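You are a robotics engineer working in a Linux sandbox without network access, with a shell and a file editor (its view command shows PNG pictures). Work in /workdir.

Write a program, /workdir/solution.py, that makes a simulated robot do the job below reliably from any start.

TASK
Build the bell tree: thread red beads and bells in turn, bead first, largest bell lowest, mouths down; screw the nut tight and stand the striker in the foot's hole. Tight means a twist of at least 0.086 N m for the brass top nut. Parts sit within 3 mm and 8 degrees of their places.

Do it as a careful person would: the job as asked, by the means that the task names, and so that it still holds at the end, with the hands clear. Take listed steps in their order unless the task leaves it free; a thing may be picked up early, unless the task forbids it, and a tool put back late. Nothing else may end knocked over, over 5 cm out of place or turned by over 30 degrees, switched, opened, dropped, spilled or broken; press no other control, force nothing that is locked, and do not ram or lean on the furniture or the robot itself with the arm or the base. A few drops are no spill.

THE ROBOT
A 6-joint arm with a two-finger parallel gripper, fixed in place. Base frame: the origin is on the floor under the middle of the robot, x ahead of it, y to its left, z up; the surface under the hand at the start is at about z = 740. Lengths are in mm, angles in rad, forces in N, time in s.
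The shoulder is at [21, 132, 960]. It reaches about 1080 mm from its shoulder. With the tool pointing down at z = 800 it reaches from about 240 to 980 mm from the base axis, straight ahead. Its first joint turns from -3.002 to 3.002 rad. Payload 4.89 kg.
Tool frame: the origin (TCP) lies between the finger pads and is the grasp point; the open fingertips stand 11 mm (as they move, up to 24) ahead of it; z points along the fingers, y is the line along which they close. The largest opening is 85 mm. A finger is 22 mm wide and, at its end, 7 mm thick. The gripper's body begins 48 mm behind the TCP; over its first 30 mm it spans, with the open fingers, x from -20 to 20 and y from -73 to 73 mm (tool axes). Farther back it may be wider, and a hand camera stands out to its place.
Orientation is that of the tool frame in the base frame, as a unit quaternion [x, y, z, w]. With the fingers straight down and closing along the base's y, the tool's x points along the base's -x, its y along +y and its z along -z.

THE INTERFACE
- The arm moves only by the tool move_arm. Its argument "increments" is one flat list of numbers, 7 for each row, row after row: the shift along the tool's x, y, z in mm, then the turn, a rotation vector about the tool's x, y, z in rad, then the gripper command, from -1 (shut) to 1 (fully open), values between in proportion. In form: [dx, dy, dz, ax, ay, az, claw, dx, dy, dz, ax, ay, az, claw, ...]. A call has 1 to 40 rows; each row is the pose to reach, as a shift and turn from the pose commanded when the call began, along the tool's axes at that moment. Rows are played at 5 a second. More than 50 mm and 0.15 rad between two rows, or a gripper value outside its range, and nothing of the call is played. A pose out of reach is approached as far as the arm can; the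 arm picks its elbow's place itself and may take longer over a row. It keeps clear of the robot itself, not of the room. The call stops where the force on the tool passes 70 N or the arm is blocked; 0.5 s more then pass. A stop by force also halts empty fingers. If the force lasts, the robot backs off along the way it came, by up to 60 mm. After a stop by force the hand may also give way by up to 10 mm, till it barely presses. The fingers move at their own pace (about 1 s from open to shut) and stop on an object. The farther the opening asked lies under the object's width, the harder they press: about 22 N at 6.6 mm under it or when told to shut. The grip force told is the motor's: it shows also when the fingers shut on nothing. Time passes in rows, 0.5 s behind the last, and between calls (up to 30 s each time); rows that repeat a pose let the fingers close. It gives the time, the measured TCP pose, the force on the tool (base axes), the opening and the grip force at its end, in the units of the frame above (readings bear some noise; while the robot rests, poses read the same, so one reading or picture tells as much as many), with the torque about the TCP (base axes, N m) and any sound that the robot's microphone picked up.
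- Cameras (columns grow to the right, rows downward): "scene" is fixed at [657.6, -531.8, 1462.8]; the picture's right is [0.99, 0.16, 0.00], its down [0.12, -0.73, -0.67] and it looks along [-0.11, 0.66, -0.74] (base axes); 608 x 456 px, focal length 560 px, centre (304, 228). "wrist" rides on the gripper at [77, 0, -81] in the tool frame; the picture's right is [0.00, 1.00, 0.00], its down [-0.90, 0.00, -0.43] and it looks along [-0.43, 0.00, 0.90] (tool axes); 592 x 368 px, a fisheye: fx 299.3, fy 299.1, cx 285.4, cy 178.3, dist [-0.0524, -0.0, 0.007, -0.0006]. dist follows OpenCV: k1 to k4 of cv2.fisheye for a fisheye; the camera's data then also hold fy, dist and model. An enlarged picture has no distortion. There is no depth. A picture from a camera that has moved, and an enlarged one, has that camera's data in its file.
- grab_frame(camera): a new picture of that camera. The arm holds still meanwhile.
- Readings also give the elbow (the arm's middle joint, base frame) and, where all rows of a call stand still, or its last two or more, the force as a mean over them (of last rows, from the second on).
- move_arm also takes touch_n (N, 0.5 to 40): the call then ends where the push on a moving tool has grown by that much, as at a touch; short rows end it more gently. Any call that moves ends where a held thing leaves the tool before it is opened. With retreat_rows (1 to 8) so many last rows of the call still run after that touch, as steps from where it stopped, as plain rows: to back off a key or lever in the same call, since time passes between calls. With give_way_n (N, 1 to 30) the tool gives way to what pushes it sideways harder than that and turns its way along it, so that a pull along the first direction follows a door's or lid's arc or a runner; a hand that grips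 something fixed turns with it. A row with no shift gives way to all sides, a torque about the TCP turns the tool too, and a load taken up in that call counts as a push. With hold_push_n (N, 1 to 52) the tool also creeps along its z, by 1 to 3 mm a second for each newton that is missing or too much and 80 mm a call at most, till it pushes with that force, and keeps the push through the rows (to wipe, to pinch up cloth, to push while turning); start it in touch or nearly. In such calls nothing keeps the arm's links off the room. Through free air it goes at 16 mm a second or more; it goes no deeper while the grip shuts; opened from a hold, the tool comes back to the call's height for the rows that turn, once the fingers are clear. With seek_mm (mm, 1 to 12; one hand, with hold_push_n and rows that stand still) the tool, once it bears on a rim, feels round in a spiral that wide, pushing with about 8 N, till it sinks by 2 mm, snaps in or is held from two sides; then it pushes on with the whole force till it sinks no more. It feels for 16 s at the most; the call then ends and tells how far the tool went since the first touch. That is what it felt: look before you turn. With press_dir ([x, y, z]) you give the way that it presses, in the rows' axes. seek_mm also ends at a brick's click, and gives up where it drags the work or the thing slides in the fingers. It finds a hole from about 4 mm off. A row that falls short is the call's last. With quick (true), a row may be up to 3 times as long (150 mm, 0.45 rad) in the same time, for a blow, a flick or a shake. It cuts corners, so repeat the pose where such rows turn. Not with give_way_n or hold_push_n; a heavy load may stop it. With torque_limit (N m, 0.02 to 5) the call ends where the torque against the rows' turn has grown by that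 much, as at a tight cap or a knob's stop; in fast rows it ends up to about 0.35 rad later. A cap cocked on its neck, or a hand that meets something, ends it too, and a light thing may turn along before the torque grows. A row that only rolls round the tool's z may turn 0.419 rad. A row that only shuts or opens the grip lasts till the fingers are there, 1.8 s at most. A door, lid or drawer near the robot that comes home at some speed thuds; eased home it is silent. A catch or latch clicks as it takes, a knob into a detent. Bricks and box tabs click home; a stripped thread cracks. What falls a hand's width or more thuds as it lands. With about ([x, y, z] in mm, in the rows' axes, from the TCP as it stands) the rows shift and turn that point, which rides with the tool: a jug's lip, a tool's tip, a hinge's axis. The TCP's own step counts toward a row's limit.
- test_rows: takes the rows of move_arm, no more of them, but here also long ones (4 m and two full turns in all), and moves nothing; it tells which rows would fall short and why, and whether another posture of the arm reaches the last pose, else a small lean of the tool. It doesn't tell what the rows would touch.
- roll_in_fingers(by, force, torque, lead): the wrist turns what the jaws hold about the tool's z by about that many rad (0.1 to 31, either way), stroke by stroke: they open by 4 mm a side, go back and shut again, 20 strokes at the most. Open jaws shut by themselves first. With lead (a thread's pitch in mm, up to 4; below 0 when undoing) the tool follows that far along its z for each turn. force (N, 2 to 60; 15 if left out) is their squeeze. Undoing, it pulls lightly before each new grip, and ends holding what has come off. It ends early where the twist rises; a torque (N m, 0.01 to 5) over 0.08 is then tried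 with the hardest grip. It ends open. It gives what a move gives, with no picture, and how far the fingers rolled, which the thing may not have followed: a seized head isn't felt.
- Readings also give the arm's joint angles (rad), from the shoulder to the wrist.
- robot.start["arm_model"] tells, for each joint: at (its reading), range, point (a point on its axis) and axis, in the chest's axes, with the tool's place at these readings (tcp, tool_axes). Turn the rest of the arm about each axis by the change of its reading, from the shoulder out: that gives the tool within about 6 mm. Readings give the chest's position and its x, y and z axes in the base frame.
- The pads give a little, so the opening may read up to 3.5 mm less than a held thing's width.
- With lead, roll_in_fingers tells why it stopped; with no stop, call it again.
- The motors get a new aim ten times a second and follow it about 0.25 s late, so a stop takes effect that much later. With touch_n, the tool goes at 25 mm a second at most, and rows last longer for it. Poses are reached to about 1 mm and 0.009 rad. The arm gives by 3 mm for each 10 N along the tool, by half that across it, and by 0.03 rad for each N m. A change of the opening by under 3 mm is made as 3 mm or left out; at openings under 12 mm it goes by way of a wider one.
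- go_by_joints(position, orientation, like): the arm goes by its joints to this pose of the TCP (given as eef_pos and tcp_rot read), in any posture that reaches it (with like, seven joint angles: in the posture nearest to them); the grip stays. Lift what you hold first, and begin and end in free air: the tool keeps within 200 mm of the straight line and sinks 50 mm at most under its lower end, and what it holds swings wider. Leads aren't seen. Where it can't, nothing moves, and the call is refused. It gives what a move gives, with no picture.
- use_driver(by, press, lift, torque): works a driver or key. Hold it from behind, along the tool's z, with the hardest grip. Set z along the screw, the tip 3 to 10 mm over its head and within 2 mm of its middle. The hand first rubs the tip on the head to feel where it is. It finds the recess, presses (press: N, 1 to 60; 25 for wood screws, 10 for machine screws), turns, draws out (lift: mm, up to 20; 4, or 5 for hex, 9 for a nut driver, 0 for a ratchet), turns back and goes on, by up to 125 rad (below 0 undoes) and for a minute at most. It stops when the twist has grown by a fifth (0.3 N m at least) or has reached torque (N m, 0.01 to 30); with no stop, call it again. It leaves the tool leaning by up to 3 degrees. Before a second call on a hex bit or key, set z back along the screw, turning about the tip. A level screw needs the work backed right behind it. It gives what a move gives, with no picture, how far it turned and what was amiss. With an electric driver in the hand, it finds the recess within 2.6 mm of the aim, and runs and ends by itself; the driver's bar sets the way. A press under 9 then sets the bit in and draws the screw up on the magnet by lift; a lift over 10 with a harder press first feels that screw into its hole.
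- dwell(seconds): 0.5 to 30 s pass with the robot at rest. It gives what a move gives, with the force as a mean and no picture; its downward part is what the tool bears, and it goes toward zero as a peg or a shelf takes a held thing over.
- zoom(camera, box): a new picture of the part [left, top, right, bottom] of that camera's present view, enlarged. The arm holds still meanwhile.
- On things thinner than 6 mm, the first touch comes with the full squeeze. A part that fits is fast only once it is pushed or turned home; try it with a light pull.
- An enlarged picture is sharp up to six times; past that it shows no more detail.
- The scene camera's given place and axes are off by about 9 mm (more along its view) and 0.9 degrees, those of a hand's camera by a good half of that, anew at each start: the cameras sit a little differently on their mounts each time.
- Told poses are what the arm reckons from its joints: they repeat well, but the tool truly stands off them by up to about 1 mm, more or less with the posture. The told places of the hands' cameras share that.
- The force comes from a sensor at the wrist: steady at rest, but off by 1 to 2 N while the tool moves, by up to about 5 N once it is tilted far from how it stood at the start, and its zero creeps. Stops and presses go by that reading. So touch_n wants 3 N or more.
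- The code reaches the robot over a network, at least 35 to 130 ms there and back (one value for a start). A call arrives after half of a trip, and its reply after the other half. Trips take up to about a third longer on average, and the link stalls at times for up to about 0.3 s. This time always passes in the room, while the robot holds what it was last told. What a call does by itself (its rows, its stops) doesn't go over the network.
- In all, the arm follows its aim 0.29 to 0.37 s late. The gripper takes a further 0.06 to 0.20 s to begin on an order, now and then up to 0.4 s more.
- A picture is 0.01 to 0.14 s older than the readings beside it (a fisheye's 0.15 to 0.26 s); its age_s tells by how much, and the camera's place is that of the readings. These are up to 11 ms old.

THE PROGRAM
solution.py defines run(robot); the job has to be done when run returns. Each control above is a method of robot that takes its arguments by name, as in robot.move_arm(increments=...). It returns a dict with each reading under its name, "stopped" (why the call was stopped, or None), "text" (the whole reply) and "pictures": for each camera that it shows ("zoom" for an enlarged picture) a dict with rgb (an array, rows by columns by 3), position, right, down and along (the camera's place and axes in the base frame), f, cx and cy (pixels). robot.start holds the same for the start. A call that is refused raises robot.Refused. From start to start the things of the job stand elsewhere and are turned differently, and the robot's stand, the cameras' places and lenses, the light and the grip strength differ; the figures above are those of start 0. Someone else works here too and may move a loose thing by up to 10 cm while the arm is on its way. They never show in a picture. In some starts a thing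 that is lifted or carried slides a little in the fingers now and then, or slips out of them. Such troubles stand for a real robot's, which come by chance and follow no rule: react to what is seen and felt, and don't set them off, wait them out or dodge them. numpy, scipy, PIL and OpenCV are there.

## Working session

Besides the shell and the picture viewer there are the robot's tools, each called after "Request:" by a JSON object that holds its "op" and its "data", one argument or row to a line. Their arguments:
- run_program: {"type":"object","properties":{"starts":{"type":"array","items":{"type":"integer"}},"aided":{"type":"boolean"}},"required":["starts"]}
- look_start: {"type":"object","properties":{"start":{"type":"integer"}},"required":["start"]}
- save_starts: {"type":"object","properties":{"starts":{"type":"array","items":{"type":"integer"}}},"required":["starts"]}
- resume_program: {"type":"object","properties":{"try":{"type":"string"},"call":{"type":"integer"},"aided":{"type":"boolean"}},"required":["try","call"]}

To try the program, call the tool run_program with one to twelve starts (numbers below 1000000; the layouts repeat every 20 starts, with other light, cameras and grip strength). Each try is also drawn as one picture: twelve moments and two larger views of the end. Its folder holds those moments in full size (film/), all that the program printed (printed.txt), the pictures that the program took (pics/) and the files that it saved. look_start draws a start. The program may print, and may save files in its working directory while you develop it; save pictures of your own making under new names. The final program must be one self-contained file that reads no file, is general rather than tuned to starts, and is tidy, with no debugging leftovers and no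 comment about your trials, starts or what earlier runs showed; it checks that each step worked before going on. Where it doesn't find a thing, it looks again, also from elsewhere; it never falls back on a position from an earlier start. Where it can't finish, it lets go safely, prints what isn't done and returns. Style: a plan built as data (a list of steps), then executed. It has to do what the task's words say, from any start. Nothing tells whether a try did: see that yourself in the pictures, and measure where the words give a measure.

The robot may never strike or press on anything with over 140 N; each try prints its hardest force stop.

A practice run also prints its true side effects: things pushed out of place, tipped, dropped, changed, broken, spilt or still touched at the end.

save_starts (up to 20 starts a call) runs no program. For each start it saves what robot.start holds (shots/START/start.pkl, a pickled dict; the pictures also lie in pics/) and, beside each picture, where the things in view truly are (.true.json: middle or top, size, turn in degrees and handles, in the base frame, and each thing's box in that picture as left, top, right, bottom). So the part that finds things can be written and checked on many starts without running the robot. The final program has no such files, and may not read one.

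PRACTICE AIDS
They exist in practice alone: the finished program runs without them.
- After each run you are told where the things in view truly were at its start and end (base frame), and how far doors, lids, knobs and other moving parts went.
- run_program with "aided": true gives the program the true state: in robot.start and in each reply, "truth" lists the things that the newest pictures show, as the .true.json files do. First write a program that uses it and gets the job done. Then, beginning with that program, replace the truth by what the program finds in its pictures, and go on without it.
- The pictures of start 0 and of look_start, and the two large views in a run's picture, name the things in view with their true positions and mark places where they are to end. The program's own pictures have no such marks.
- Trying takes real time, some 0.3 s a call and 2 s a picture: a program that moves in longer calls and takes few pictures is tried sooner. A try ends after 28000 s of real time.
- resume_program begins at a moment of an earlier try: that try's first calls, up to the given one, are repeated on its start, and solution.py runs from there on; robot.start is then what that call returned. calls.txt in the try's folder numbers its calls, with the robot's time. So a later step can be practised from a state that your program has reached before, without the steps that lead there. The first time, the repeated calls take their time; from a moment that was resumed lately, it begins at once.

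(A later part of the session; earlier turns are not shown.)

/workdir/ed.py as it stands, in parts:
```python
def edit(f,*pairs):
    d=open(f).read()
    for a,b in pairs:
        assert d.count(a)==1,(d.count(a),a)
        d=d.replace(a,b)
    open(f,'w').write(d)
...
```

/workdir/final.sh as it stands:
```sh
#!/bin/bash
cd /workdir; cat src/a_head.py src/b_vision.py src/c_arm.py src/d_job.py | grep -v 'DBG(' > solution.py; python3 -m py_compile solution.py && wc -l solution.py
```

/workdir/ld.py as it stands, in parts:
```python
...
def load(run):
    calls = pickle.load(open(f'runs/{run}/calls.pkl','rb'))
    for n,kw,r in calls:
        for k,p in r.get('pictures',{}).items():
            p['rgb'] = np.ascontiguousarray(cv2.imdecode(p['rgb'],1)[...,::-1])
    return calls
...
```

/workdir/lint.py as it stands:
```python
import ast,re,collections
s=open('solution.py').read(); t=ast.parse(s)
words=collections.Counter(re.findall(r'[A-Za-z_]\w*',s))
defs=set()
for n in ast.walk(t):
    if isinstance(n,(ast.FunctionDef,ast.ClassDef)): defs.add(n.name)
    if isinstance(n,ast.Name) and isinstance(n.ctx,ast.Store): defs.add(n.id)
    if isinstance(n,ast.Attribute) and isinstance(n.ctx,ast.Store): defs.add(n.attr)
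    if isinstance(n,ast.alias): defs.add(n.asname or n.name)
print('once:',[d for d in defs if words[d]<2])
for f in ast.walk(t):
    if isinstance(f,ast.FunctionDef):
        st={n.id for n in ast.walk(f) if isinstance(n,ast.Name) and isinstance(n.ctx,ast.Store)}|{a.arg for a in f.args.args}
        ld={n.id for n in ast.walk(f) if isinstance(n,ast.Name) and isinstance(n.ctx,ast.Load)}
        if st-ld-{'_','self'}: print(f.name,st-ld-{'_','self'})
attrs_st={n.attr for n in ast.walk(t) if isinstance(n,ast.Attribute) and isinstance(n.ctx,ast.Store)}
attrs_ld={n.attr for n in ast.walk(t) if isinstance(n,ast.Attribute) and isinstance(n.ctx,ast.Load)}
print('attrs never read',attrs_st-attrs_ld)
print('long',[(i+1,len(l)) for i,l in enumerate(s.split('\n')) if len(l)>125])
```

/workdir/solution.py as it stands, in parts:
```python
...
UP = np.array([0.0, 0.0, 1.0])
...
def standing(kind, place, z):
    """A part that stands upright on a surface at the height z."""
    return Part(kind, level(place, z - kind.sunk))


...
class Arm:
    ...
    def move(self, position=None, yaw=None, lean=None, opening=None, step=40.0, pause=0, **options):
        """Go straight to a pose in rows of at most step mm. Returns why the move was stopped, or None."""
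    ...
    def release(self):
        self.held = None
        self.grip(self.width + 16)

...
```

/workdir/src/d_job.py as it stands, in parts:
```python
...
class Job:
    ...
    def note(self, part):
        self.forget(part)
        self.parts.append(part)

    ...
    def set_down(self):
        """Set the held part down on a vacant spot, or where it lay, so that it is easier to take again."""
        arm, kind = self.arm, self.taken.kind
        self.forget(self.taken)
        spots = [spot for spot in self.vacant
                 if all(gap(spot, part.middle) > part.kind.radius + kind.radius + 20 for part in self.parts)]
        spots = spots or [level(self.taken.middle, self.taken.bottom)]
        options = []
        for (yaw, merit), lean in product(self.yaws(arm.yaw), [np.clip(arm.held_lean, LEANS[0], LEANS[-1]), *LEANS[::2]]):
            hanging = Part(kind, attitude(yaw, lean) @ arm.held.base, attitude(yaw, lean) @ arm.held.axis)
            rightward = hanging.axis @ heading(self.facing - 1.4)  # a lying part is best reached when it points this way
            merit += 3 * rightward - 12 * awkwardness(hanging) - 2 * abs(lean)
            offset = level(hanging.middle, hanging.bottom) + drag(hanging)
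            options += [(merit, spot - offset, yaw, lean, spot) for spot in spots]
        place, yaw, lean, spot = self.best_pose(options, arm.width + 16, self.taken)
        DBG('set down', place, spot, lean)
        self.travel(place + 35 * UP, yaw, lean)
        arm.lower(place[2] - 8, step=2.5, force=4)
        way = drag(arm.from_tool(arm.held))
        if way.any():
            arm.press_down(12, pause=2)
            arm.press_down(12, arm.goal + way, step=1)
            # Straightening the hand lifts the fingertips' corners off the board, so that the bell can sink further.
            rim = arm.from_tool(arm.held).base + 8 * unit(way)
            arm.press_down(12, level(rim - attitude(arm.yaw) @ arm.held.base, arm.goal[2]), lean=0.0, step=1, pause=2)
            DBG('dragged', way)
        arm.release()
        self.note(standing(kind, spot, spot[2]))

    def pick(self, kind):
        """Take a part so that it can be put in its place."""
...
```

Request:
{"op": "run_program", "data": {
  "starts": [84,85,86,87,88,90],
  "aided": true
}}

```text
start 84: the program ran to its end; ended at 262 s after 163 calls; force stops 0; side effects: none; picture: runs/030_start84/film.png
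truly, at the start (base frame, mm): bell tree stand middle [635.0, 113.0, 838.0], turned -84.0 degrees; red spacer bead middle [603.0, -33.0, 768.0], turned -95.0 degrees; largest chime bell middle [593.0, 349.0, 768.0], turned -94.0 degrees; red spacer bead middle [597.0, -97.0, 768.0], turned -95.0 degrees; large chime bell middle [675.0, 254.0, 768.0], turned -94.0 degrees; red spacer bead middle [592.0, -162.0, 768.0], turned -95.0 degrees; broad chime bell middle [500.0, 265.0, 768.0], turned -94.0 degrees; red spacer bead middle [538.0, -27.0, 768.0], turned -95.0 degrees; narrow chime bell middle [681.0, 344.0, 768.0], turned -94.0 degrees; red spacer bead middle [532.0, -92.0, 768.0], turned -95.0 degrees; little chime bell middle [505.0, 354.0, 768.0], turned -94.0 degrees; red spacer bead middle [527.0, -157.0, 768.0], turned -95.0 degrees; smallest chime bell middle [588.0, 259.0, 768.0], turned -94.0 degrees; wooden striker middle [661.0, -148.0, 791.0], turned -95.0 degrees; brass top nut middle [669.0, -58.0, 767.0], turned -95.0 degrees; bell board middle [590.0, 304.0, 749.0], turned -94.0 degrees
truly, at the end (base frame, mm): bell tree stand middle [635.0, 113.0, 838.0], turned -84.0 degrees; red spacer bead middle [603.0, -33.0, 768.0], turned -95.0 degrees; largest chime bell middle [593.0, 349.0, 768.0], turned -94.0 degrees; red spacer bead middle [597.0, -97.0, 768.0], turned -95.0 degrees; large chime bell middle [676.0, 254.0, 768.0], turned -94.0 degrees; red spacer bead middle [592.0, -162.0, 768.0], turned -95.0 degrees; broad chime bell middle [500.0, 265.0, 768.0], turned -94.0 degrees; red spacer bead middle [538.0, -27.0, 768.0], turned -95.0 degrees; narrow chime bell middle [681.0, 344.0, 768.0], turned -94.0 degrees; red spacer bead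 middle [532.0, -92.0, 768.0], turned -95.0 degrees; little chime bell middle [505.0, 353.0, 768.0], turned 143.0 degrees; red spacer bead middle [527.0, -157.0, 768.0], turned -95.0 degrees; smallest chime bell middle [588.0, 258.0, 768.0], turned -93.0 degrees; wooden striker middle [661.0, -148.0, 791.0], turned -95.0 degrees; brass top nut middle [669.0, -58.0, 767.0], turned -95.0 degrees; bell board middle [590.0, 304.0, 749.0], turned -94.0 degrees
done

start 85: the program ran to its end; ended at 344 s after 212 calls; force stops 0; side effects: none; picture: runs/030_start85/film.png
truly, at the start (base frame, mm): bell tree stand middle [420.0, 654.0, 838.0], turned -36.0 degrees; red spacer bead middle [511.0, 547.0, 768.0], turned -45.0 degrees; largest chime bell middle [244.0, 814.0, 768.0], turned -43.0 degrees; red spacer bead middle [557.0, 501.0, 768.0], turned -45.0 degrees; large chime bell middle [370.0, 817.0, 768.0], turned -43.0 degrees; red spacer bead middle [603.0, 455.0, 768.0], turned -45.0 degrees; broad chime bell middle [250.0, 689.0, 768.0], turned -43.0 degrees; red spacer bead middle [465.0, 501.0, 768.0], turned -45.0 degrees; narrow chime bell middle [304.0, 879.0, 768.0], turned -43.0 degrees; red spacer bead middle [511.0, 455.0, 768.0], turned -45.0 degrees; little chime bell middle [184.0, 750.0, 768.0], turned -43.0 degrees; red spacer bead middle [557.0, 409.0, 768.0], turned -45.0 degrees; smallest chime bell middle [310.0, 753.0, 768.0], turned -43.0 degrees; wooden striker middle [637.0, 517.0, 791.0], turned -45.0 degrees; brass top nut middle [573.0, 581.0, 767.0], turned -45.0 degrees; bell board middle [277.0, 784.0, 749.0], turned -43.0 degrees
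truly, at the end (base frame, mm): bell tree stand middle [420.0, 654.0, 838.0], turned -36.0 degrees; red spacer bead middle [511.0, 547.0, 768.0], turned -45.0 degrees; largest chime bell middle [243.0, 815.0, 768.0], turned -45.0 degrees; red spacer bead middle [557.0, 501.0, 768.0], turned -45.0 degrees; large chime bell middle [370.0, 817.0, 768.0], turned -43.0 degrees; red spacer bead middle [603.0, 455.0, 768.0], turned -45.0 degrees; broad chime bell middle [250.0, 689.0, 768.0], turned -43.0 degrees; red spacer bead middle [465.0, 501.0, 768.0], turned -45.0 degrees; narrow chime bell middle [304.0, 879.0, 768.0], turned -43.0 degrees; red spacer bead middle [511.0, 455.0, 768.0], turned -45.0 degrees; little chime bell middle [184.0, 750.0, 768.0], turned -43.0 degrees; red spacer bead middle [557.0, 409.0, 768.0], turned -45.0 degrees; smallest chime bell middle [308.0, 754.0, 768.0], turned 94.0 degrees; wooden striker middle [637.0, 517.0, 791.0], turned -45.0 degrees; brass top nut middle [573.0, 581.0, 767.0], turned -45.0 degrees; bell board middle [277.0, 784.0, 749.0], turned -43.0 degrees
While trying to smallest bell: the smallest bell slipped out of the fingers.
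done

start 86: the program ran to its end; ended at 364 s after 224 calls; force stops 0; side effects: none; picture: runs/030_start86/film.png
truly, at the start (base frame, mm): bell tree stand middle [704.0, 58.0, 838.0], turned -85.0 degrees; red spacer bead middle [691.0, -79.0, 768.0], turned -89.0 degrees; largest chime bell middle [720.0, 300.0, 768.0], turned -85.0 degrees; red spacer bead middle [692.0, -144.0, 768.0], turned -89.0 degrees; large chime bell middle [815.0, 217.0, 768.0], turned -85.0 degrees; red spacer bead middle [693.0, -209.0, 768.0], turned -89.0 degrees; broad chime bell middle [640.0, 202.0, 768.0], turned -85.0 degrees; red spacer bead middle [626.0, -80.0, 768.0], turned -89.0 degrees; narrow chime bell middle [807.0, 307.0, 768.0], turned -85.0 degrees; red spacer bead middle [627.0, -145.0, 768.0], turned -89.0 degrees; little chime bell middle [632.0, 292.0, 768.0], turned -85.0 degrees; red spacer bead middle [628.0, -210.0, 768.0], turned -89.0 degrees; smallest chime bell middle [727.0, 210.0, 768.0], turned -85.0 degrees; wooden striker middle [761.0, -188.0, 791.0], turned -89.0 degrees; brass top nut middle [759.0, -98.0, 767.0], turned -89.0 degrees; bead board middle [692.0, -144.0, 752.0], turned -89.0 degrees
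truly, at the end (base frame, mm): bell tree stand middle [704.0, 58.0, 838.0], turned -85.0 degrees; red spacer bead middle [691.0, -79.0, 768.0], turned -89.0 degrees; largest chime bell middle [720.0, 300.0, 768.0], turned -85.0 degrees; red spacer bead middle [692.0, -144.0, 768.0], turned -89.0 degrees; large chime bell middle [815.0, 217.0, 768.0], turned -85.0 degrees; red spacer bead middle [693.0, -209.0, 768.0], turned -89.0 degrees; broad chime bell middle [640.0, 202.0, 768.0], turned -85.0 degrees; red spacer bead middle [626.0, -80.0, 768.0], turned -89.0 degrees; narrow chime bell middle [808.0, 308.0, 768.0], turned -156.0 degrees; red spacer bead middle [627.0, -145.0, 768.0], turned -89.0 degrees; little chime bell middle [632.0, 292.0, 768.0], turned -85.0 degrees; red spacer bead middle [628.0, -210.0, 768.0], turned -89.0 degrees; smallest chime bell middle [727.0, 211.0, 768.0], turned 82.0 degrees; wooden striker middle [761.0, -188.0, 791.0], turned -89.0 degrees; brass top nut middle [759.0, -98.0, 767.0], turned -89.0 degrees; bell board middle [724.0, 255.0, 749.0], turned -85.0 degrees
While trying to smallest bell: a pose was out of reach.
While trying to narrow bell: a pose was out of reach.
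done

start 87: the program ran to its end; ended at 281 s after 174 calls; force stops 0; side effects: none; picture: runs/030_start87/film.png
truly, at the start (base frame, mm): bell tree stand middle [615.0, -38.0, 838.0], turned -79.0 degrees; red spacer bead middle [607.0, -182.0, 768.0], turned -95.0 degrees; largest chime bell middle [600.0, 202.0, 768.0], turned -93.0 degrees; red spacer bead middle [601.0, -247.0, 768.0], turned -95.0 degrees; large chime bell middle [684.0, 107.0, 768.0], turned -93.0 degrees; red spacer bead middle [595.0, -312.0, 768.0], turned -95.0 degrees; broad chime bell middle [508.0, 116.0, 768.0], turned -93.0 degrees; red spacer bead middle [542.0, -176.0, 768.0], turned -95.0 degrees; narrow chime bell middle [688.0, 197.0, 768.0], turned -93.0 degrees; red spacer bead middle [536.0, -241.0, 768.0], turned -95.0 degrees; little chime bell middle [513.0, 206.0, 768.0], turned -93.0 degrees; red spacer bead middle [530.0, -306.0, 768.0], turned -95.0 degrees; smallest chime bell middle [596.0, 112.0, 768.0], turned -93.0 degrees; wooden striker middle [664.0, -298.0, 791.0], turned -95.0 degrees; brass top nut middle [673.0, -209.0, 767.0], turned -95.0 degrees; bead board middle [601.0, -247.0, 752.0], turned -95.0 degrees
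truly, at the end (base frame, mm): bell tree stand middle [615.0, -38.0, 838.0], turned -79.0 degrees; red spacer bead middle [607.0, -182.0, 768.0], turned -95.0 degrees; largest chime bell middle [600.0, 202.0, 768.0], turned -93.0 degrees; red spacer bead middle [601.0, -247.0, 768.0], turned -95.0 degrees; large chime bell middle [684.0, 107.0, 768.0], turned -93.0 degrees; red spacer bead middle [595.0, -312.0, 768.0], turned -95.0 degrees; broad chime bell middle [509.0, 116.0, 768.0], turned 23.0 degrees; red spacer bead middle [542.0, -176.0, 768.0], turned -95.0 degrees; narrow chime bell middle [688.0, 197.0, 768.0], turned -93.0 degrees; red spacer bead middle [536.0, -241.0, 768.0], turned -95.0 degrees; little chime bell middle [513.0, 206.0, 768.0], turned -93.0 degrees; red spacer bead middle [530.0, -306.0, 768.0], turned -95.0 degrees; smallest chime bell middle [597.0, 112.0, 768.0], turned -92.0 degrees; wooden striker middle [664.0, -298.0, 791.0], turned -95.0 degrees; brass top nut middle [673.0, -209.0, 767.0], turned -95.0 degrees; bell board middle [598.0, 157.0, 749.0], turned -93.0 degrees
done

start 88: the program ran to its end; ended at 350 s after 208 calls; force stops 0; side effects: none; picture: runs/030_start88/film.png
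truly, at the start (base frame, mm): bell tree stand middle [596.0, 9.0, 838.0], turned -92.0 degrees; red spacer bead middle [598.0, -125.0, 768.0], turned -90.0 degrees; largest chime bell middle [590.0, 260.0, 768.0], turned -84.0 degrees; red spacer bead middle [598.0, -190.0, 768.0], turned -90.0 degrees; large chime bell middle [687.0, 180.0, 768.0], turned -84.0 degrees; red spacer bead middle [598.0, -255.0, 768.0], turned -90.0 degrees; broad chime bell middle [512.0, 160.0, 768.0], turned -84.0 degrees; red spacer bead middle [533.0, -125.0, 768.0], turned -90.0 degrees; narrow chime bell middle [677.0, 269.0, 768.0], turned -84.0 degrees; red spacer bead middle [533.0, -190.0, 768.0], turned -90.0 degrees; little chime bell middle [502.0, 250.0, 768.0], turned -84.0 degrees; red spacer bead middle [533.0, -255.0, 768.0], turned -90.0 degrees; smallest chime bell middle [600.0, 170.0, 768.0], turned -84.0 degrees; wooden striker middle [666.0, -235.0, 791.0], turned -90.0 degrees; brass top nut middle [666.0, -145.0, 767.0], turned -90.0 degrees; bell board middle [595.0, 215.0, 749.0], turned -84.0 degrees
truly, at the end (base frame, mm): bell tree stand middle [596.0, 9.0, 838.0], turned -92.0 degrees; red spacer bead middle [598.0, -125.0, 768.0], turned -90.0 degrees; largest chime bell middle [590.0, 260.0, 768.0], turned -84.0 degrees; red spacer bead middle [598.0, -190.0, 768.0], turned -90.0 degrees; large chime bell middle [687.0, 180.0, 768.0], turned -84.0 degrees; red spacer bead middle [598.0, -255.0, 768.0], turned -90.0 degrees; broad chime bell middle [512.0, 160.0, 768.0], turned -84.0 degrees; red spacer bead middle [533.0, -125.0, 768.0], turned -90.0 degrees; narrow chime bell middle [677.0, 270.0, 768.0], turned 23.0 degrees; red spacer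 bead middle [533.0, -190.0, 768.0], turned -90.0 degrees; little chime bell middle [502.0, 250.0, 768.0], turned -84.0 degrees; red spacer bead middle [533.0, -255.0, 768.0], turned -90.0 degrees; smallest chime bell middle [600.0, 171.0, 768.0], turned 88.0 degrees; wooden striker middle [666.0, -235.0, 791.0], turned -90.0 degrees; brass top nut middle [666.0, -145.0, 767.0], turned -90.0 degrees; bell board middle [595.0, 215.0, 749.0], turned -84.0 degrees
done

start 90: the program ran to its end; ended at 357 s after 220 calls; force stops 0; side effects: none; picture: runs/030_start90/film.png
truly, at the start (base frame, mm): bell tree stand middle [633.0, -38.0, 838.0], turned -89.0 degrees; red spacer bead middle [609.0, -178.0, 768.0], turned -96.0 degrees; largest chime bell middle [616.0, 197.0, 768.0], turned -89.0 degrees; red spacer bead middle [602.0, -243.0, 768.0], turned -96.0 degrees; large chime bell middle [705.0, 108.0, 768.0], turned -89.0 degrees; red spacer bead middle [596.0, -308.0, 768.0], turned -96.0 degrees; broad chime bell middle [529.0, 106.0, 768.0], turned -89.0 degrees; red spacer bead middle [544.0, -172.0, 768.0], turned -96.0 degrees; narrow chime bell middle [704.0, 198.0, 768.0], turned -89.0 degrees; red spacer bead middle [538.0, -237.0, 768.0], turned -96.0 degrees; little chime bell middle [528.0, 196.0, 768.0], turned -89.0 degrees; red spacer bead middle [532.0, -301.0, 768.0], turned -96.0 degrees; smallest chime bell middle [617.0, 107.0, 768.0], turned -89.0 degrees; wooden striker middle [666.0, -294.0, 791.0], turned -96.0 degrees; brass top nut middle [674.0, -205.0, 767.0], turned -96.0 degrees; bead board middle [602.0, -243.0, 752.0], turned -96.0 degrees
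truly, at the end (base frame, mm): bell tree stand middle [633.0, -38.0, 838.0], turned -89.0 degrees; red spacer bead middle [609.0, -178.0, 768.0], turned -96.0 degrees; largest chime bell middle [616.0, 197.0, 768.0], turned -89.0 degrees; red spacer bead middle [602.0, -243.0, 768.0], turned -96.0 degrees; large chime bell middle [722.0, 90.0, 768.0], turned -68.0 degrees; red spacer bead middle [596.0, -308.0, 768.0], turned -96.0 degrees; broad chime bell middle [529.0, 106.0, 768.0], turned -89.0 degrees; red spacer bead middle [544.0, -172.0, 768.0], turned -96.0 degrees; narrow chime bell middle [704.0, 198.0, 768.0], turned -89.0 degrees; red spacer bead middle [538.0, -237.0, 768.0], turned -96.0 degrees; red spacer bead middle [532.0, -301.0, 768.0], turned -96.0 degrees; smallest chime bell middle [662.0, 129.0, 768.0], turned -93.0 degrees; wooden striker middle [666.0, -294.0, 791.0], turned -96.0 degrees; brass top nut middle [674.0, -205.0, 767.0], turned -96.0 degrees; bell board middle [616.0, 152.0, 749.0], turned -89.0 degrees; bead board middle [602.0, -243.0, 752.0], turned -96.0 degrees
done
```

```bash
cd /workdir && python3 an6.py 030_start84 030_start85 030_start86 030_start87 030_start88 030_start90; grep -n -B8 "TROUBLE" runs/030_start86/dbg.txt | cut -c1-250
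```

```text
## 030_start84
===== smallest bell
===== little bell
#134 grasp[1.6, 0.9, 6.0] held -2.24 down[1.3, -1.1, 6.0] z782 at 783T ->t0 RIGHTED
## 030_start85
===== smallest bell
#101 grasp[-0.6, 0.9, 6.0] held -2.25 down[1.5, -0.7, 6.0] z785 !ped out of the fingers
#131 grasp[-1.85, 0.7, 6.0] held -1.52 down[2.1, -0.7, 6.0] z781 at 783T ->t0 RIGHTED
===== largest bell
## 030_start86
===== smallest bell
#96 grasp[1.51, 0.5, 6.0] held -1.73 down[1.2, -0.9, 6.0] z779 at 781T ->t0 ! pose was out of reach RIGHTED
===== narrow bell
#185 grasp[1.7, 0.9, 6.0] held -2.26 down[1.7, -0.7, 6.0] z790 at 789T ->t0 ! pose was out of reach RIGHTED
## 030_start87
===== smallest bell
===== broad bell
#139 grasp[-0.6, 0.9, 6.0] held -2.23 down[1.3, -0.9, 6.0] z790 at 792T ->t0 RIGHTED
## 030_start88
===== smallest bell
#96 grasp[1.64, 0.5, 6.0] held -1.73 down[1.3, -0.9, 6.0] z780 at 781T ->t0 RIGHTED
===== narrow bell
#181 grasp[-1.05, 0.7, 6.0] held -1.85 down[1.3, -1.1, 4.4] z779 at 778T ->t0 RIGHTED
## 030_start90
===== smallest bell
#106 grasp[-0.29, -1.0, 4.98] held 1.8 down[-0.5, 0.7, 6.0] z785 at 794T ->t0 RIGHTED
===== large bell
#191 grasp[-0.3, 0.9, 6.0] held -2.25 down[1.0, -1.1, 4.52] z788 at 787T ->t0 RIGHTED
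150-    TRUE held smallest chime bell [10.87  0.36 25.47] tilt 47
151-      #105 move_ 175.2 [733.3, 226.1, 781.3] F [0.1, -4.2, 14.3] Mz 0.14 w 31.1 20.1 {'hold_push_n': 12, 'press_dir': [-0.7867181507339079, 0.000856067629342705, 0.6173117676296428]} 
152-    TRUE held smallest chime bell [ 8.15 -0.93 15.3 ] tilt 43
153-dragged [ 0.8   2.84 -0.  ]
154-      #106 move_ 177.4 [732.8, 226.7, 778.5] F [0.4, -3.3, 9.7] Mz 0.04 w 48.8 1.1  
155-    TRUE new smallest chime bell [735. 229. 768.] tilt 0
156-  pose (np.float64(0.0), np.float64(0.0), np.float64(6.0), np.float64(22.0))
157-      #107 move_ 179.0 [732.1, 227.6, 868.6] F [0.3, 0.3, -0.2] Mz 0.02 w 47.2 0.1  
158:TROUBLE a pose was out of reach
--
306-    TRUE held narrow chime bell [12.54  0.05 21.98] tilt 60
307-      #194 move_ 325.7 [804.7, 326.0, 780.2] F [-0.8, -3.6, 15.6] Mz 0.12 w 41.6 19.5 {'hold_push_n': 12, 'press_dir': [-0.6523601284886573, -0.003062112857871946, 0.757902953037596]} 
308-    TRUE held narrow chime bell [ 9.29 -0.22 11.17] tilt 41
309-dragged [-4.01 17.52 -0.  ]
310-      #195 move_ 328.3 [804.6, 326.7, 776.6] F [0.2, -2.3, 9.4] Mz 0.07 w 59.6 2.0  
311-    TRUE new narrow chime bell [807. 323. 768.] tilt 0
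312-  pose (np.float64(0.0), np.float64(0.0), np.float64(6.0), np.float64(22.0))
313-      #196 move_ 329.9 [803.6, 327.5, 867.7] F [-0.1, 0.3, -0.3] Mz 0.01 w 58.3 0.1  
314:TROUBLE a pose was out of reach
```

```bash
cd /workdir && cat ld.py; python3 - <<'EOF'
import pickle
c=pickle.load(open('runs/030_start86/calls.pkl','rb'))
for i in (103,104,105,106,107):
    print(i, c[i][0], len(c[i][1].get('increments',[]))//7, [round(x,2) for x in c[i][1].get('increments',[])[-7:]]); print(c[i][2]['text'][:900]); print()
EOF
for s in 84 85 87 88 90; do grep -A6 "^dragged" runs/030_start$s/dbg.txt | grep move_ | cut -c1-110 | head -4; echo; done
```

```text
import pickle, cv2, numpy as np
np.set_printoptions(precision=2, suppress=True, linewidth=220)
def load(run):
    calls = pickle.load(open(f'runs/{run}/calls.pkl','rb'))
    for n,kw,r in calls:
        for k,p in r.get('pictures',{}).items():
            p['rgb'] = np.ascontiguousarray(cv2.imdecode(p['rgb'],1)[...,::-1])
    return calls
def src(g):
    for f in ('a_head','b_vision','c_arm'):
        exec(open(f'/workdir/src/{f}.py').read(), g)
def tile(ims, cols, size, out):
    ims=[cv2.resize(i,(size,int(size*i.shape[0]/i.shape[1])),interpolation=cv2.INTER_AREA) for i in ims]
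    h=max(i.shape[0] for i in ims)
    ims=[np.vstack([i,np.zeros((h-i.shape[0],size,3),np.uint8)]) for i in ims]
    while len(ims)%cols: ims.append(np.zeros_like(ims[0]))
    cv2.imwrite(out, np.vstack([np.hstack(ims[i:i+cols]) for i in range(0,len(ims),cols)])[...,::-1])
103 move_arm 3 [0.0, 0.0, 0.0, 0.0, 0.0, 0.0, -1.0]
t: 171.1
eef_pos: [731.7, 226.6, 780.9]
tcp_rot: [-0.543, 0.718, -0.262, -0.349]
contact_force: [-4.0, 0.8, 14.9]
mean force: [-3.28, 1.32, 11.41]
moment: [-0.56, 0.12, 0.0]
width: 31.1
finger_force: 20.1
joint angles: [0.353, 1.117, 0.0, 0.866, 1.337, 2.258, -0.705]
elbow: [416.2, 138.9, 1146.9]
joints allow a turn about the tool's z of: [3.665, -2.269]
chest position: [-0.6, -0.1, 960.0]
chest axes: [[1.0, 0.0, 0.0005], [0.0, 1.0, 0.0002], [-0.0005, -0.0002, 1.0]]

104 move_arm 3 [-1.83, 0.01, -2.32, 0.0, 0.0, 0.0, -1.0]
t: 172.5
eef_pos: [732.4, 228.1, 781.0]
tcp_rot: [-0.544, 0.716, -0.265, -0.348]
contact_force: [-3.3, -2.1, 11.7]
moment: [-0.58, 0.21, 0.18]
width: 31.1
finger_force: 19.5
joint angles: [0.356, 1.119, 0.0, 0.86, 1.335, 2.26, -0.703]
elbow: [416.1, 140.0, 1145.9]
joints allow a turn about the tool's z of: [3.665, -2.269]
chest position: [-0.5, -0.2, 960.0]
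chest axes: [[1.0, 0.0, 0.0004], [0.0, 1.0, 0.0002], [-0.0004, -0.0002, 1.0]]

105 move_arm 10 [2.41, -0.03, 3.08, -0.0, -0.91, -0.0, -1.0]
t: 175.2
eef_pos: [733.3, 226.1, 781.3]
tcp_rot: [-0.603, 0.798, -0.002, 0.002]
contact_force: [0.1, -4.2, 14.3]
mean force: [0.98, -3.29, 13.72]
moment: [-0.2, 0.25, 0.14]
width: 31.1
finger_force: 20.1
joint angles: [0.136, 0.757, 0.0, 1.492, 2.255, 1.574, -1.161]
elbow: [348.0, 45.9, 1268.9]
joints allow a turn about the tool's z of: [4.189, -1.745]
chest position: [-0.5, -0.2, 960.0]
chest axes: [[1.0, 0.0, 0.0004], [0.0, 1.0, 0.0002], [-0.0004, -0.0002, 1.0]]

106 move_arm 3 [0.0, 0.0, 0.0, -0.01, -0.0, 0.0, 0.11]
t: 177.4
eef_pos: [732.8, 226.7, 778.5]
tcp_rot: [-0.603, 0.798, -0.001, 0.002]
contact_force: [0.4, -3.3, 9.7]
mean force: [0.39, -2.53, 9.12]
moment: [-0.24, -0.01, 0.04]
width: 48.8
finger_force: 1.1
joint angles: [0.136, 0.761, 0.0, 1.496, 2.26, 1.571, -1.159]
elbow: [349.0, 47.1, 1267.9]
joints allow a turn about the tool's z of: [4.189, -1.745]
chest position: [-0.4, -0.1, 960.0]
chest axes: [[1.0, 0.0, 0.0002], [0.0, 1.0, 0.0002], [-0.0002, -0.0002, 1.0]]

107 move_arm 3 [-0.07, -0.0, -95.08, 0.0, 0.0, 0.0, 0.11]
t: 179.0
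eef_pos: [732.1, 227.6, 868.6]
tcp_rot: [-0.603, 0.798, 0.002, 0.002]
contact_force: [0.3, 0.3, -0.2]
moment: [-0.07, 0.04, 0.02]
width: 47.2
finger_force: 0.1
joint angles: [0.134, 0.641, 0.0, 1.438, 2.077, 1.566, -1.161]
elbow: [311.0, 40.9, 1300.9]
joints allow a turn about the tool's z of: [4.189, -1.745]
chest position: [-0.3, 0.0, 960.0]
chest axes: [[1.0, 0.0, 0.0], [0.0, 1.0, 0.0], [0.0, 0.0, 1.0]]

      #144 move_ 235.1 [507.2, 370.6, 777.9] F [-0.9, -2.0, 8.5] Mz -0.01 w 52.5 0.8  
      #145 move_ 236.7 [506.0, 370.9, 870.8] F [-0.4, 0.4, 0.1] Mz -0.02 w 51.5 0.1  
      #146 move_ 239.7 [504.7, 353.1, 895.8] F [-0.1, 0.4, -0.8] Mz -0.02 w 61.4 0.0  

      #143 move_ 246.8 [293.1, 755.4, 779.1] F [2.9, -0.3, 8.6] Mz 0.03 w 46.8 1.0  
      #144 move_ 248.2 [292.2, 754.3, 870.4] F [0.6, -0.6, -0.1] Mz -0.01 w 46.4 0.0  
      #145 move_ 252.6 [308.6, 754.0, 896.9] F [-0.1, -0.6, -0.6] Mz -0.01 w 56.3 0.0  

      #149 move_ 248.1 [514.6, 136.0, 780.1] F [-0.2, 0.0, 0.6] Mz -0.01 w 62.9 0.1  
      #150 move_ 249.7 [513.9, 136.2, 872.9] F [-0.6, 0.3, 0.0] Mz -0.01 w 62.9 0.0  
      #151 move_ 252.8 [507.2, 116.9, 895.9] F [-0.2, 0.7, 0.0] Mz -0.01 w 72.0 0.1  

      #106 move_ 179.4 [604.5, 186.4, 779.7] F [-1.3, -1.1, 13.0] Mz 0.02 w 44.0 2.2  
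      #107 move_ 181.5 [603.7, 186.1, 870.7] F [1.0, 0.8, -0.2] Mz 0.0 w 47.2 0.1  
      #108 move_ 184.4 [600.1, 170.4, 896.7] F [0.8, -0.1, 0.2] Mz -0.01 w 56.5 0.1  

      #116 move_ 178.8 [659.6, 130.3, 779.5] F [2.0, -1.4, 7.8] Mz 0.0 w 46.9 0.3  
      #117 move_ 180.6 [658.9, 130.4, 871.8] F [0.2, -0.1, 0.1] Mz 0.0 w 46.2 0.0  
      #118 move_ 181.7 [673.7, 121.9, 897.5] F [0.2, -0.4, 0.9] Mz 0.0 w 56.4 0.0  
      #201 move_ 331.9 [725.7, 97.2, 774.7] F [-1.5, -2.1, 6.0] Mz 0.0 w 68.7 1.0  
```

```bash
cd /workdir && cat > e20.py <<'EOF'
from ed import *
edit('src/d_job.py', ('''        arm.release()
        self.note(standing(kind, spot, spot[2]))
''', '''        arm.release()
        arm.move(arm.goal + 30 * UP)
        self.note(standing(kind, spot, spot[2]))
'''))
EOF
python3 e20.py && cp -r src src_v53 && ./final.sh && python3 lint.py; grep -n -i -E "DBG|truth|trial|start [0-9]|open\(|pickle|debug" solution.py; grep -n "#" solution.py | cut -c1-170
```

```text
1391 solution.py
once: []
attrs never read set()
long []
16:LEVEL = np.eye(3)[:2]  # the two horizontal directions
19:# ---------------------------------------------------------------- the kit
21:TABLE_Z = 740.0  # a first guess; the height is measured at the stand
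23:BOARD_MARGIN = 68.0  # a board reaches at most this far beyond the parts on it
27:STACK_PITCH = 26.8  # what a bead and a bell add to the stack
28:HOLE_OFFSET, HOLE_DEPTH = 50.0, 20.0  # the striker's hole in the foot
29:NUT_TORQUE = 0.13  # N m; half as much again as counts as tight
39:    sunk: float = 0.0        # how deep it stands in its board
40:    tolerance: float = 0.42  # the mean error of a fit that leaves no doubt
132:# ---------------------------------------------------------------- pictures
134:COLOURS = {"red": (-25, 12, 0.36), "wood": (10, 31, 0.2), "brass": (30, 62, 0.42)}  # hue from, to; least saturation
428:# ---------------------------------------------------------------- the arm
431:PALM = 48.0        # from the TCP back to the gripper's body
433:WRIST_LINKS = (242.0, 100.0, 127.0)  # from the TCP back to the forearm's end
434:WRIST_OFFSET = 134.0  # the wrist passes this far to the left of the first joint's axis
436:ARM_LINK = 408.0      # about the length of the upper arm, and of the forearm
437:ARM_REACH = (180.0, 790.0)  # from the shoulder to the forearm's end
438:BASE_BERTH = 250.0    # the TCP keeps this far from the first joint's axis
439:LEANS = np.linspace(-1.3, 0.9, 23)  # beyond these, the wrist or the camera comes down on the table
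491:        self.held = None  # the part in the fingers, in tool coordinates
546:        # Pointing far to the right, the hand meets the forearm; far to the left, the wrist locks.
608:                # In free air, what is left of the error is made up for in the next moves.
661:# ---------------------------------------------------------------- the job
663:STATION = 30.0      # this far beyond the rod, the camera sees both the stand and a held part
664:INSPECTION = -60.0  # from here it sees the stack aslant
665:TRAVEL_LEAN = 0.36  # the most that the hand leans on its way
666:AMPLE_ROOM = 6.0    # between the hand and other things
667:WARILY = {"step": 5, "touch_n": 10}  # how the hand moves where it may meet something
668:SUPPORTS = (BOARD_HEIGHT, 0.0, FOOT_HEIGHT)  # what a part may rest on, as heights over the table
674:        return 0.25, 0.3, 1.1  # the lean keeps the gripper clear of the tree
688:    else:  # upside down, a part is taken across its rim
699:    if part.kind in BELLS and tilt > 1.7:  # too steep to tip upright: better on its crown than rolling on its rim
715:        self.foot = None         # where the rod stands on the foot
716:        self.facing = 0.0        # the direction from the robot to the stand
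717:        self.marks = None        # the foot's speckles, and where the rod stood among them
718:        self.parts = []          # the loose parts as last seen
719:        self.board_spots = []    # wherever a loose part has been seen, there may be a board
720:        self.stack = []          # what is on the rod, from the bottom up
721:        self.taken = None        # the part that was taken last, as it lay
722:        self.origin = None       # the pose at which it was taken
723:        self.mishaps = []        # where, and at which yaw, the empty hand has got into trouble
724:        self.vacant = []         # level spots from which bells have been taken
725:        self.hole = None         # from the rod to the striker's hole
726:        self.attempt = 0         # how often the present step has been tried before
727:        self.nut_rise = np.inf   # how far over its seat the nut was last seen
730:    # -- getting about
790:            bulky = radii > 20  # the fingers may come close to the ground
815:    # -- the stand
850:        # One finger's end touches the rod's tip: that ties the camera's heights to the fingertips.
900:    # -- loose parts
976:        axis = part.axis if part.tumbled or kind is STRIKER else UP  # the striker may lean in its board
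988:            centre = bearing(part.middle) - 0.25  # the middle of the last joint's range
1007:        if part.tumbled and part.kind is BEAD:  # its ends are alike
1020:        if part.tumbled:  # it has just been examined, and from low down it would run together with its neighbours
1077:            # A bead that has fallen on the foot goes first, before the tree grows over it.
1093:    # -- handling
1124:            rightward = hanging.axis @ heading(self.facing - 1.4)  # a lying part is best reached when it points this way
1135:            # Straightening the hand lifts the fingertips' corners off the board, so that the bell can sink further.
1162:        if part and abs(part.base[2] - guess.base[2]) < 1 + 18 / guess.kind.radius:  # no more than one picture can tell
1218:    # -- the steps
1266:            # The nut is on the rod but not home: a turn back lets it find the thread anew.
1323:            if lean < 0.5 and self.track_stand()[1] > 3:  # at a greater lean, the foot is seen too flat to be measured
1330:            # It bears on the foot, which shows how far it has slid in the fingers.
1366:    troubles = Trouble, job.robot.Refused, ValueError, cv2.error  # the last two come from pictures that fit no model
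```

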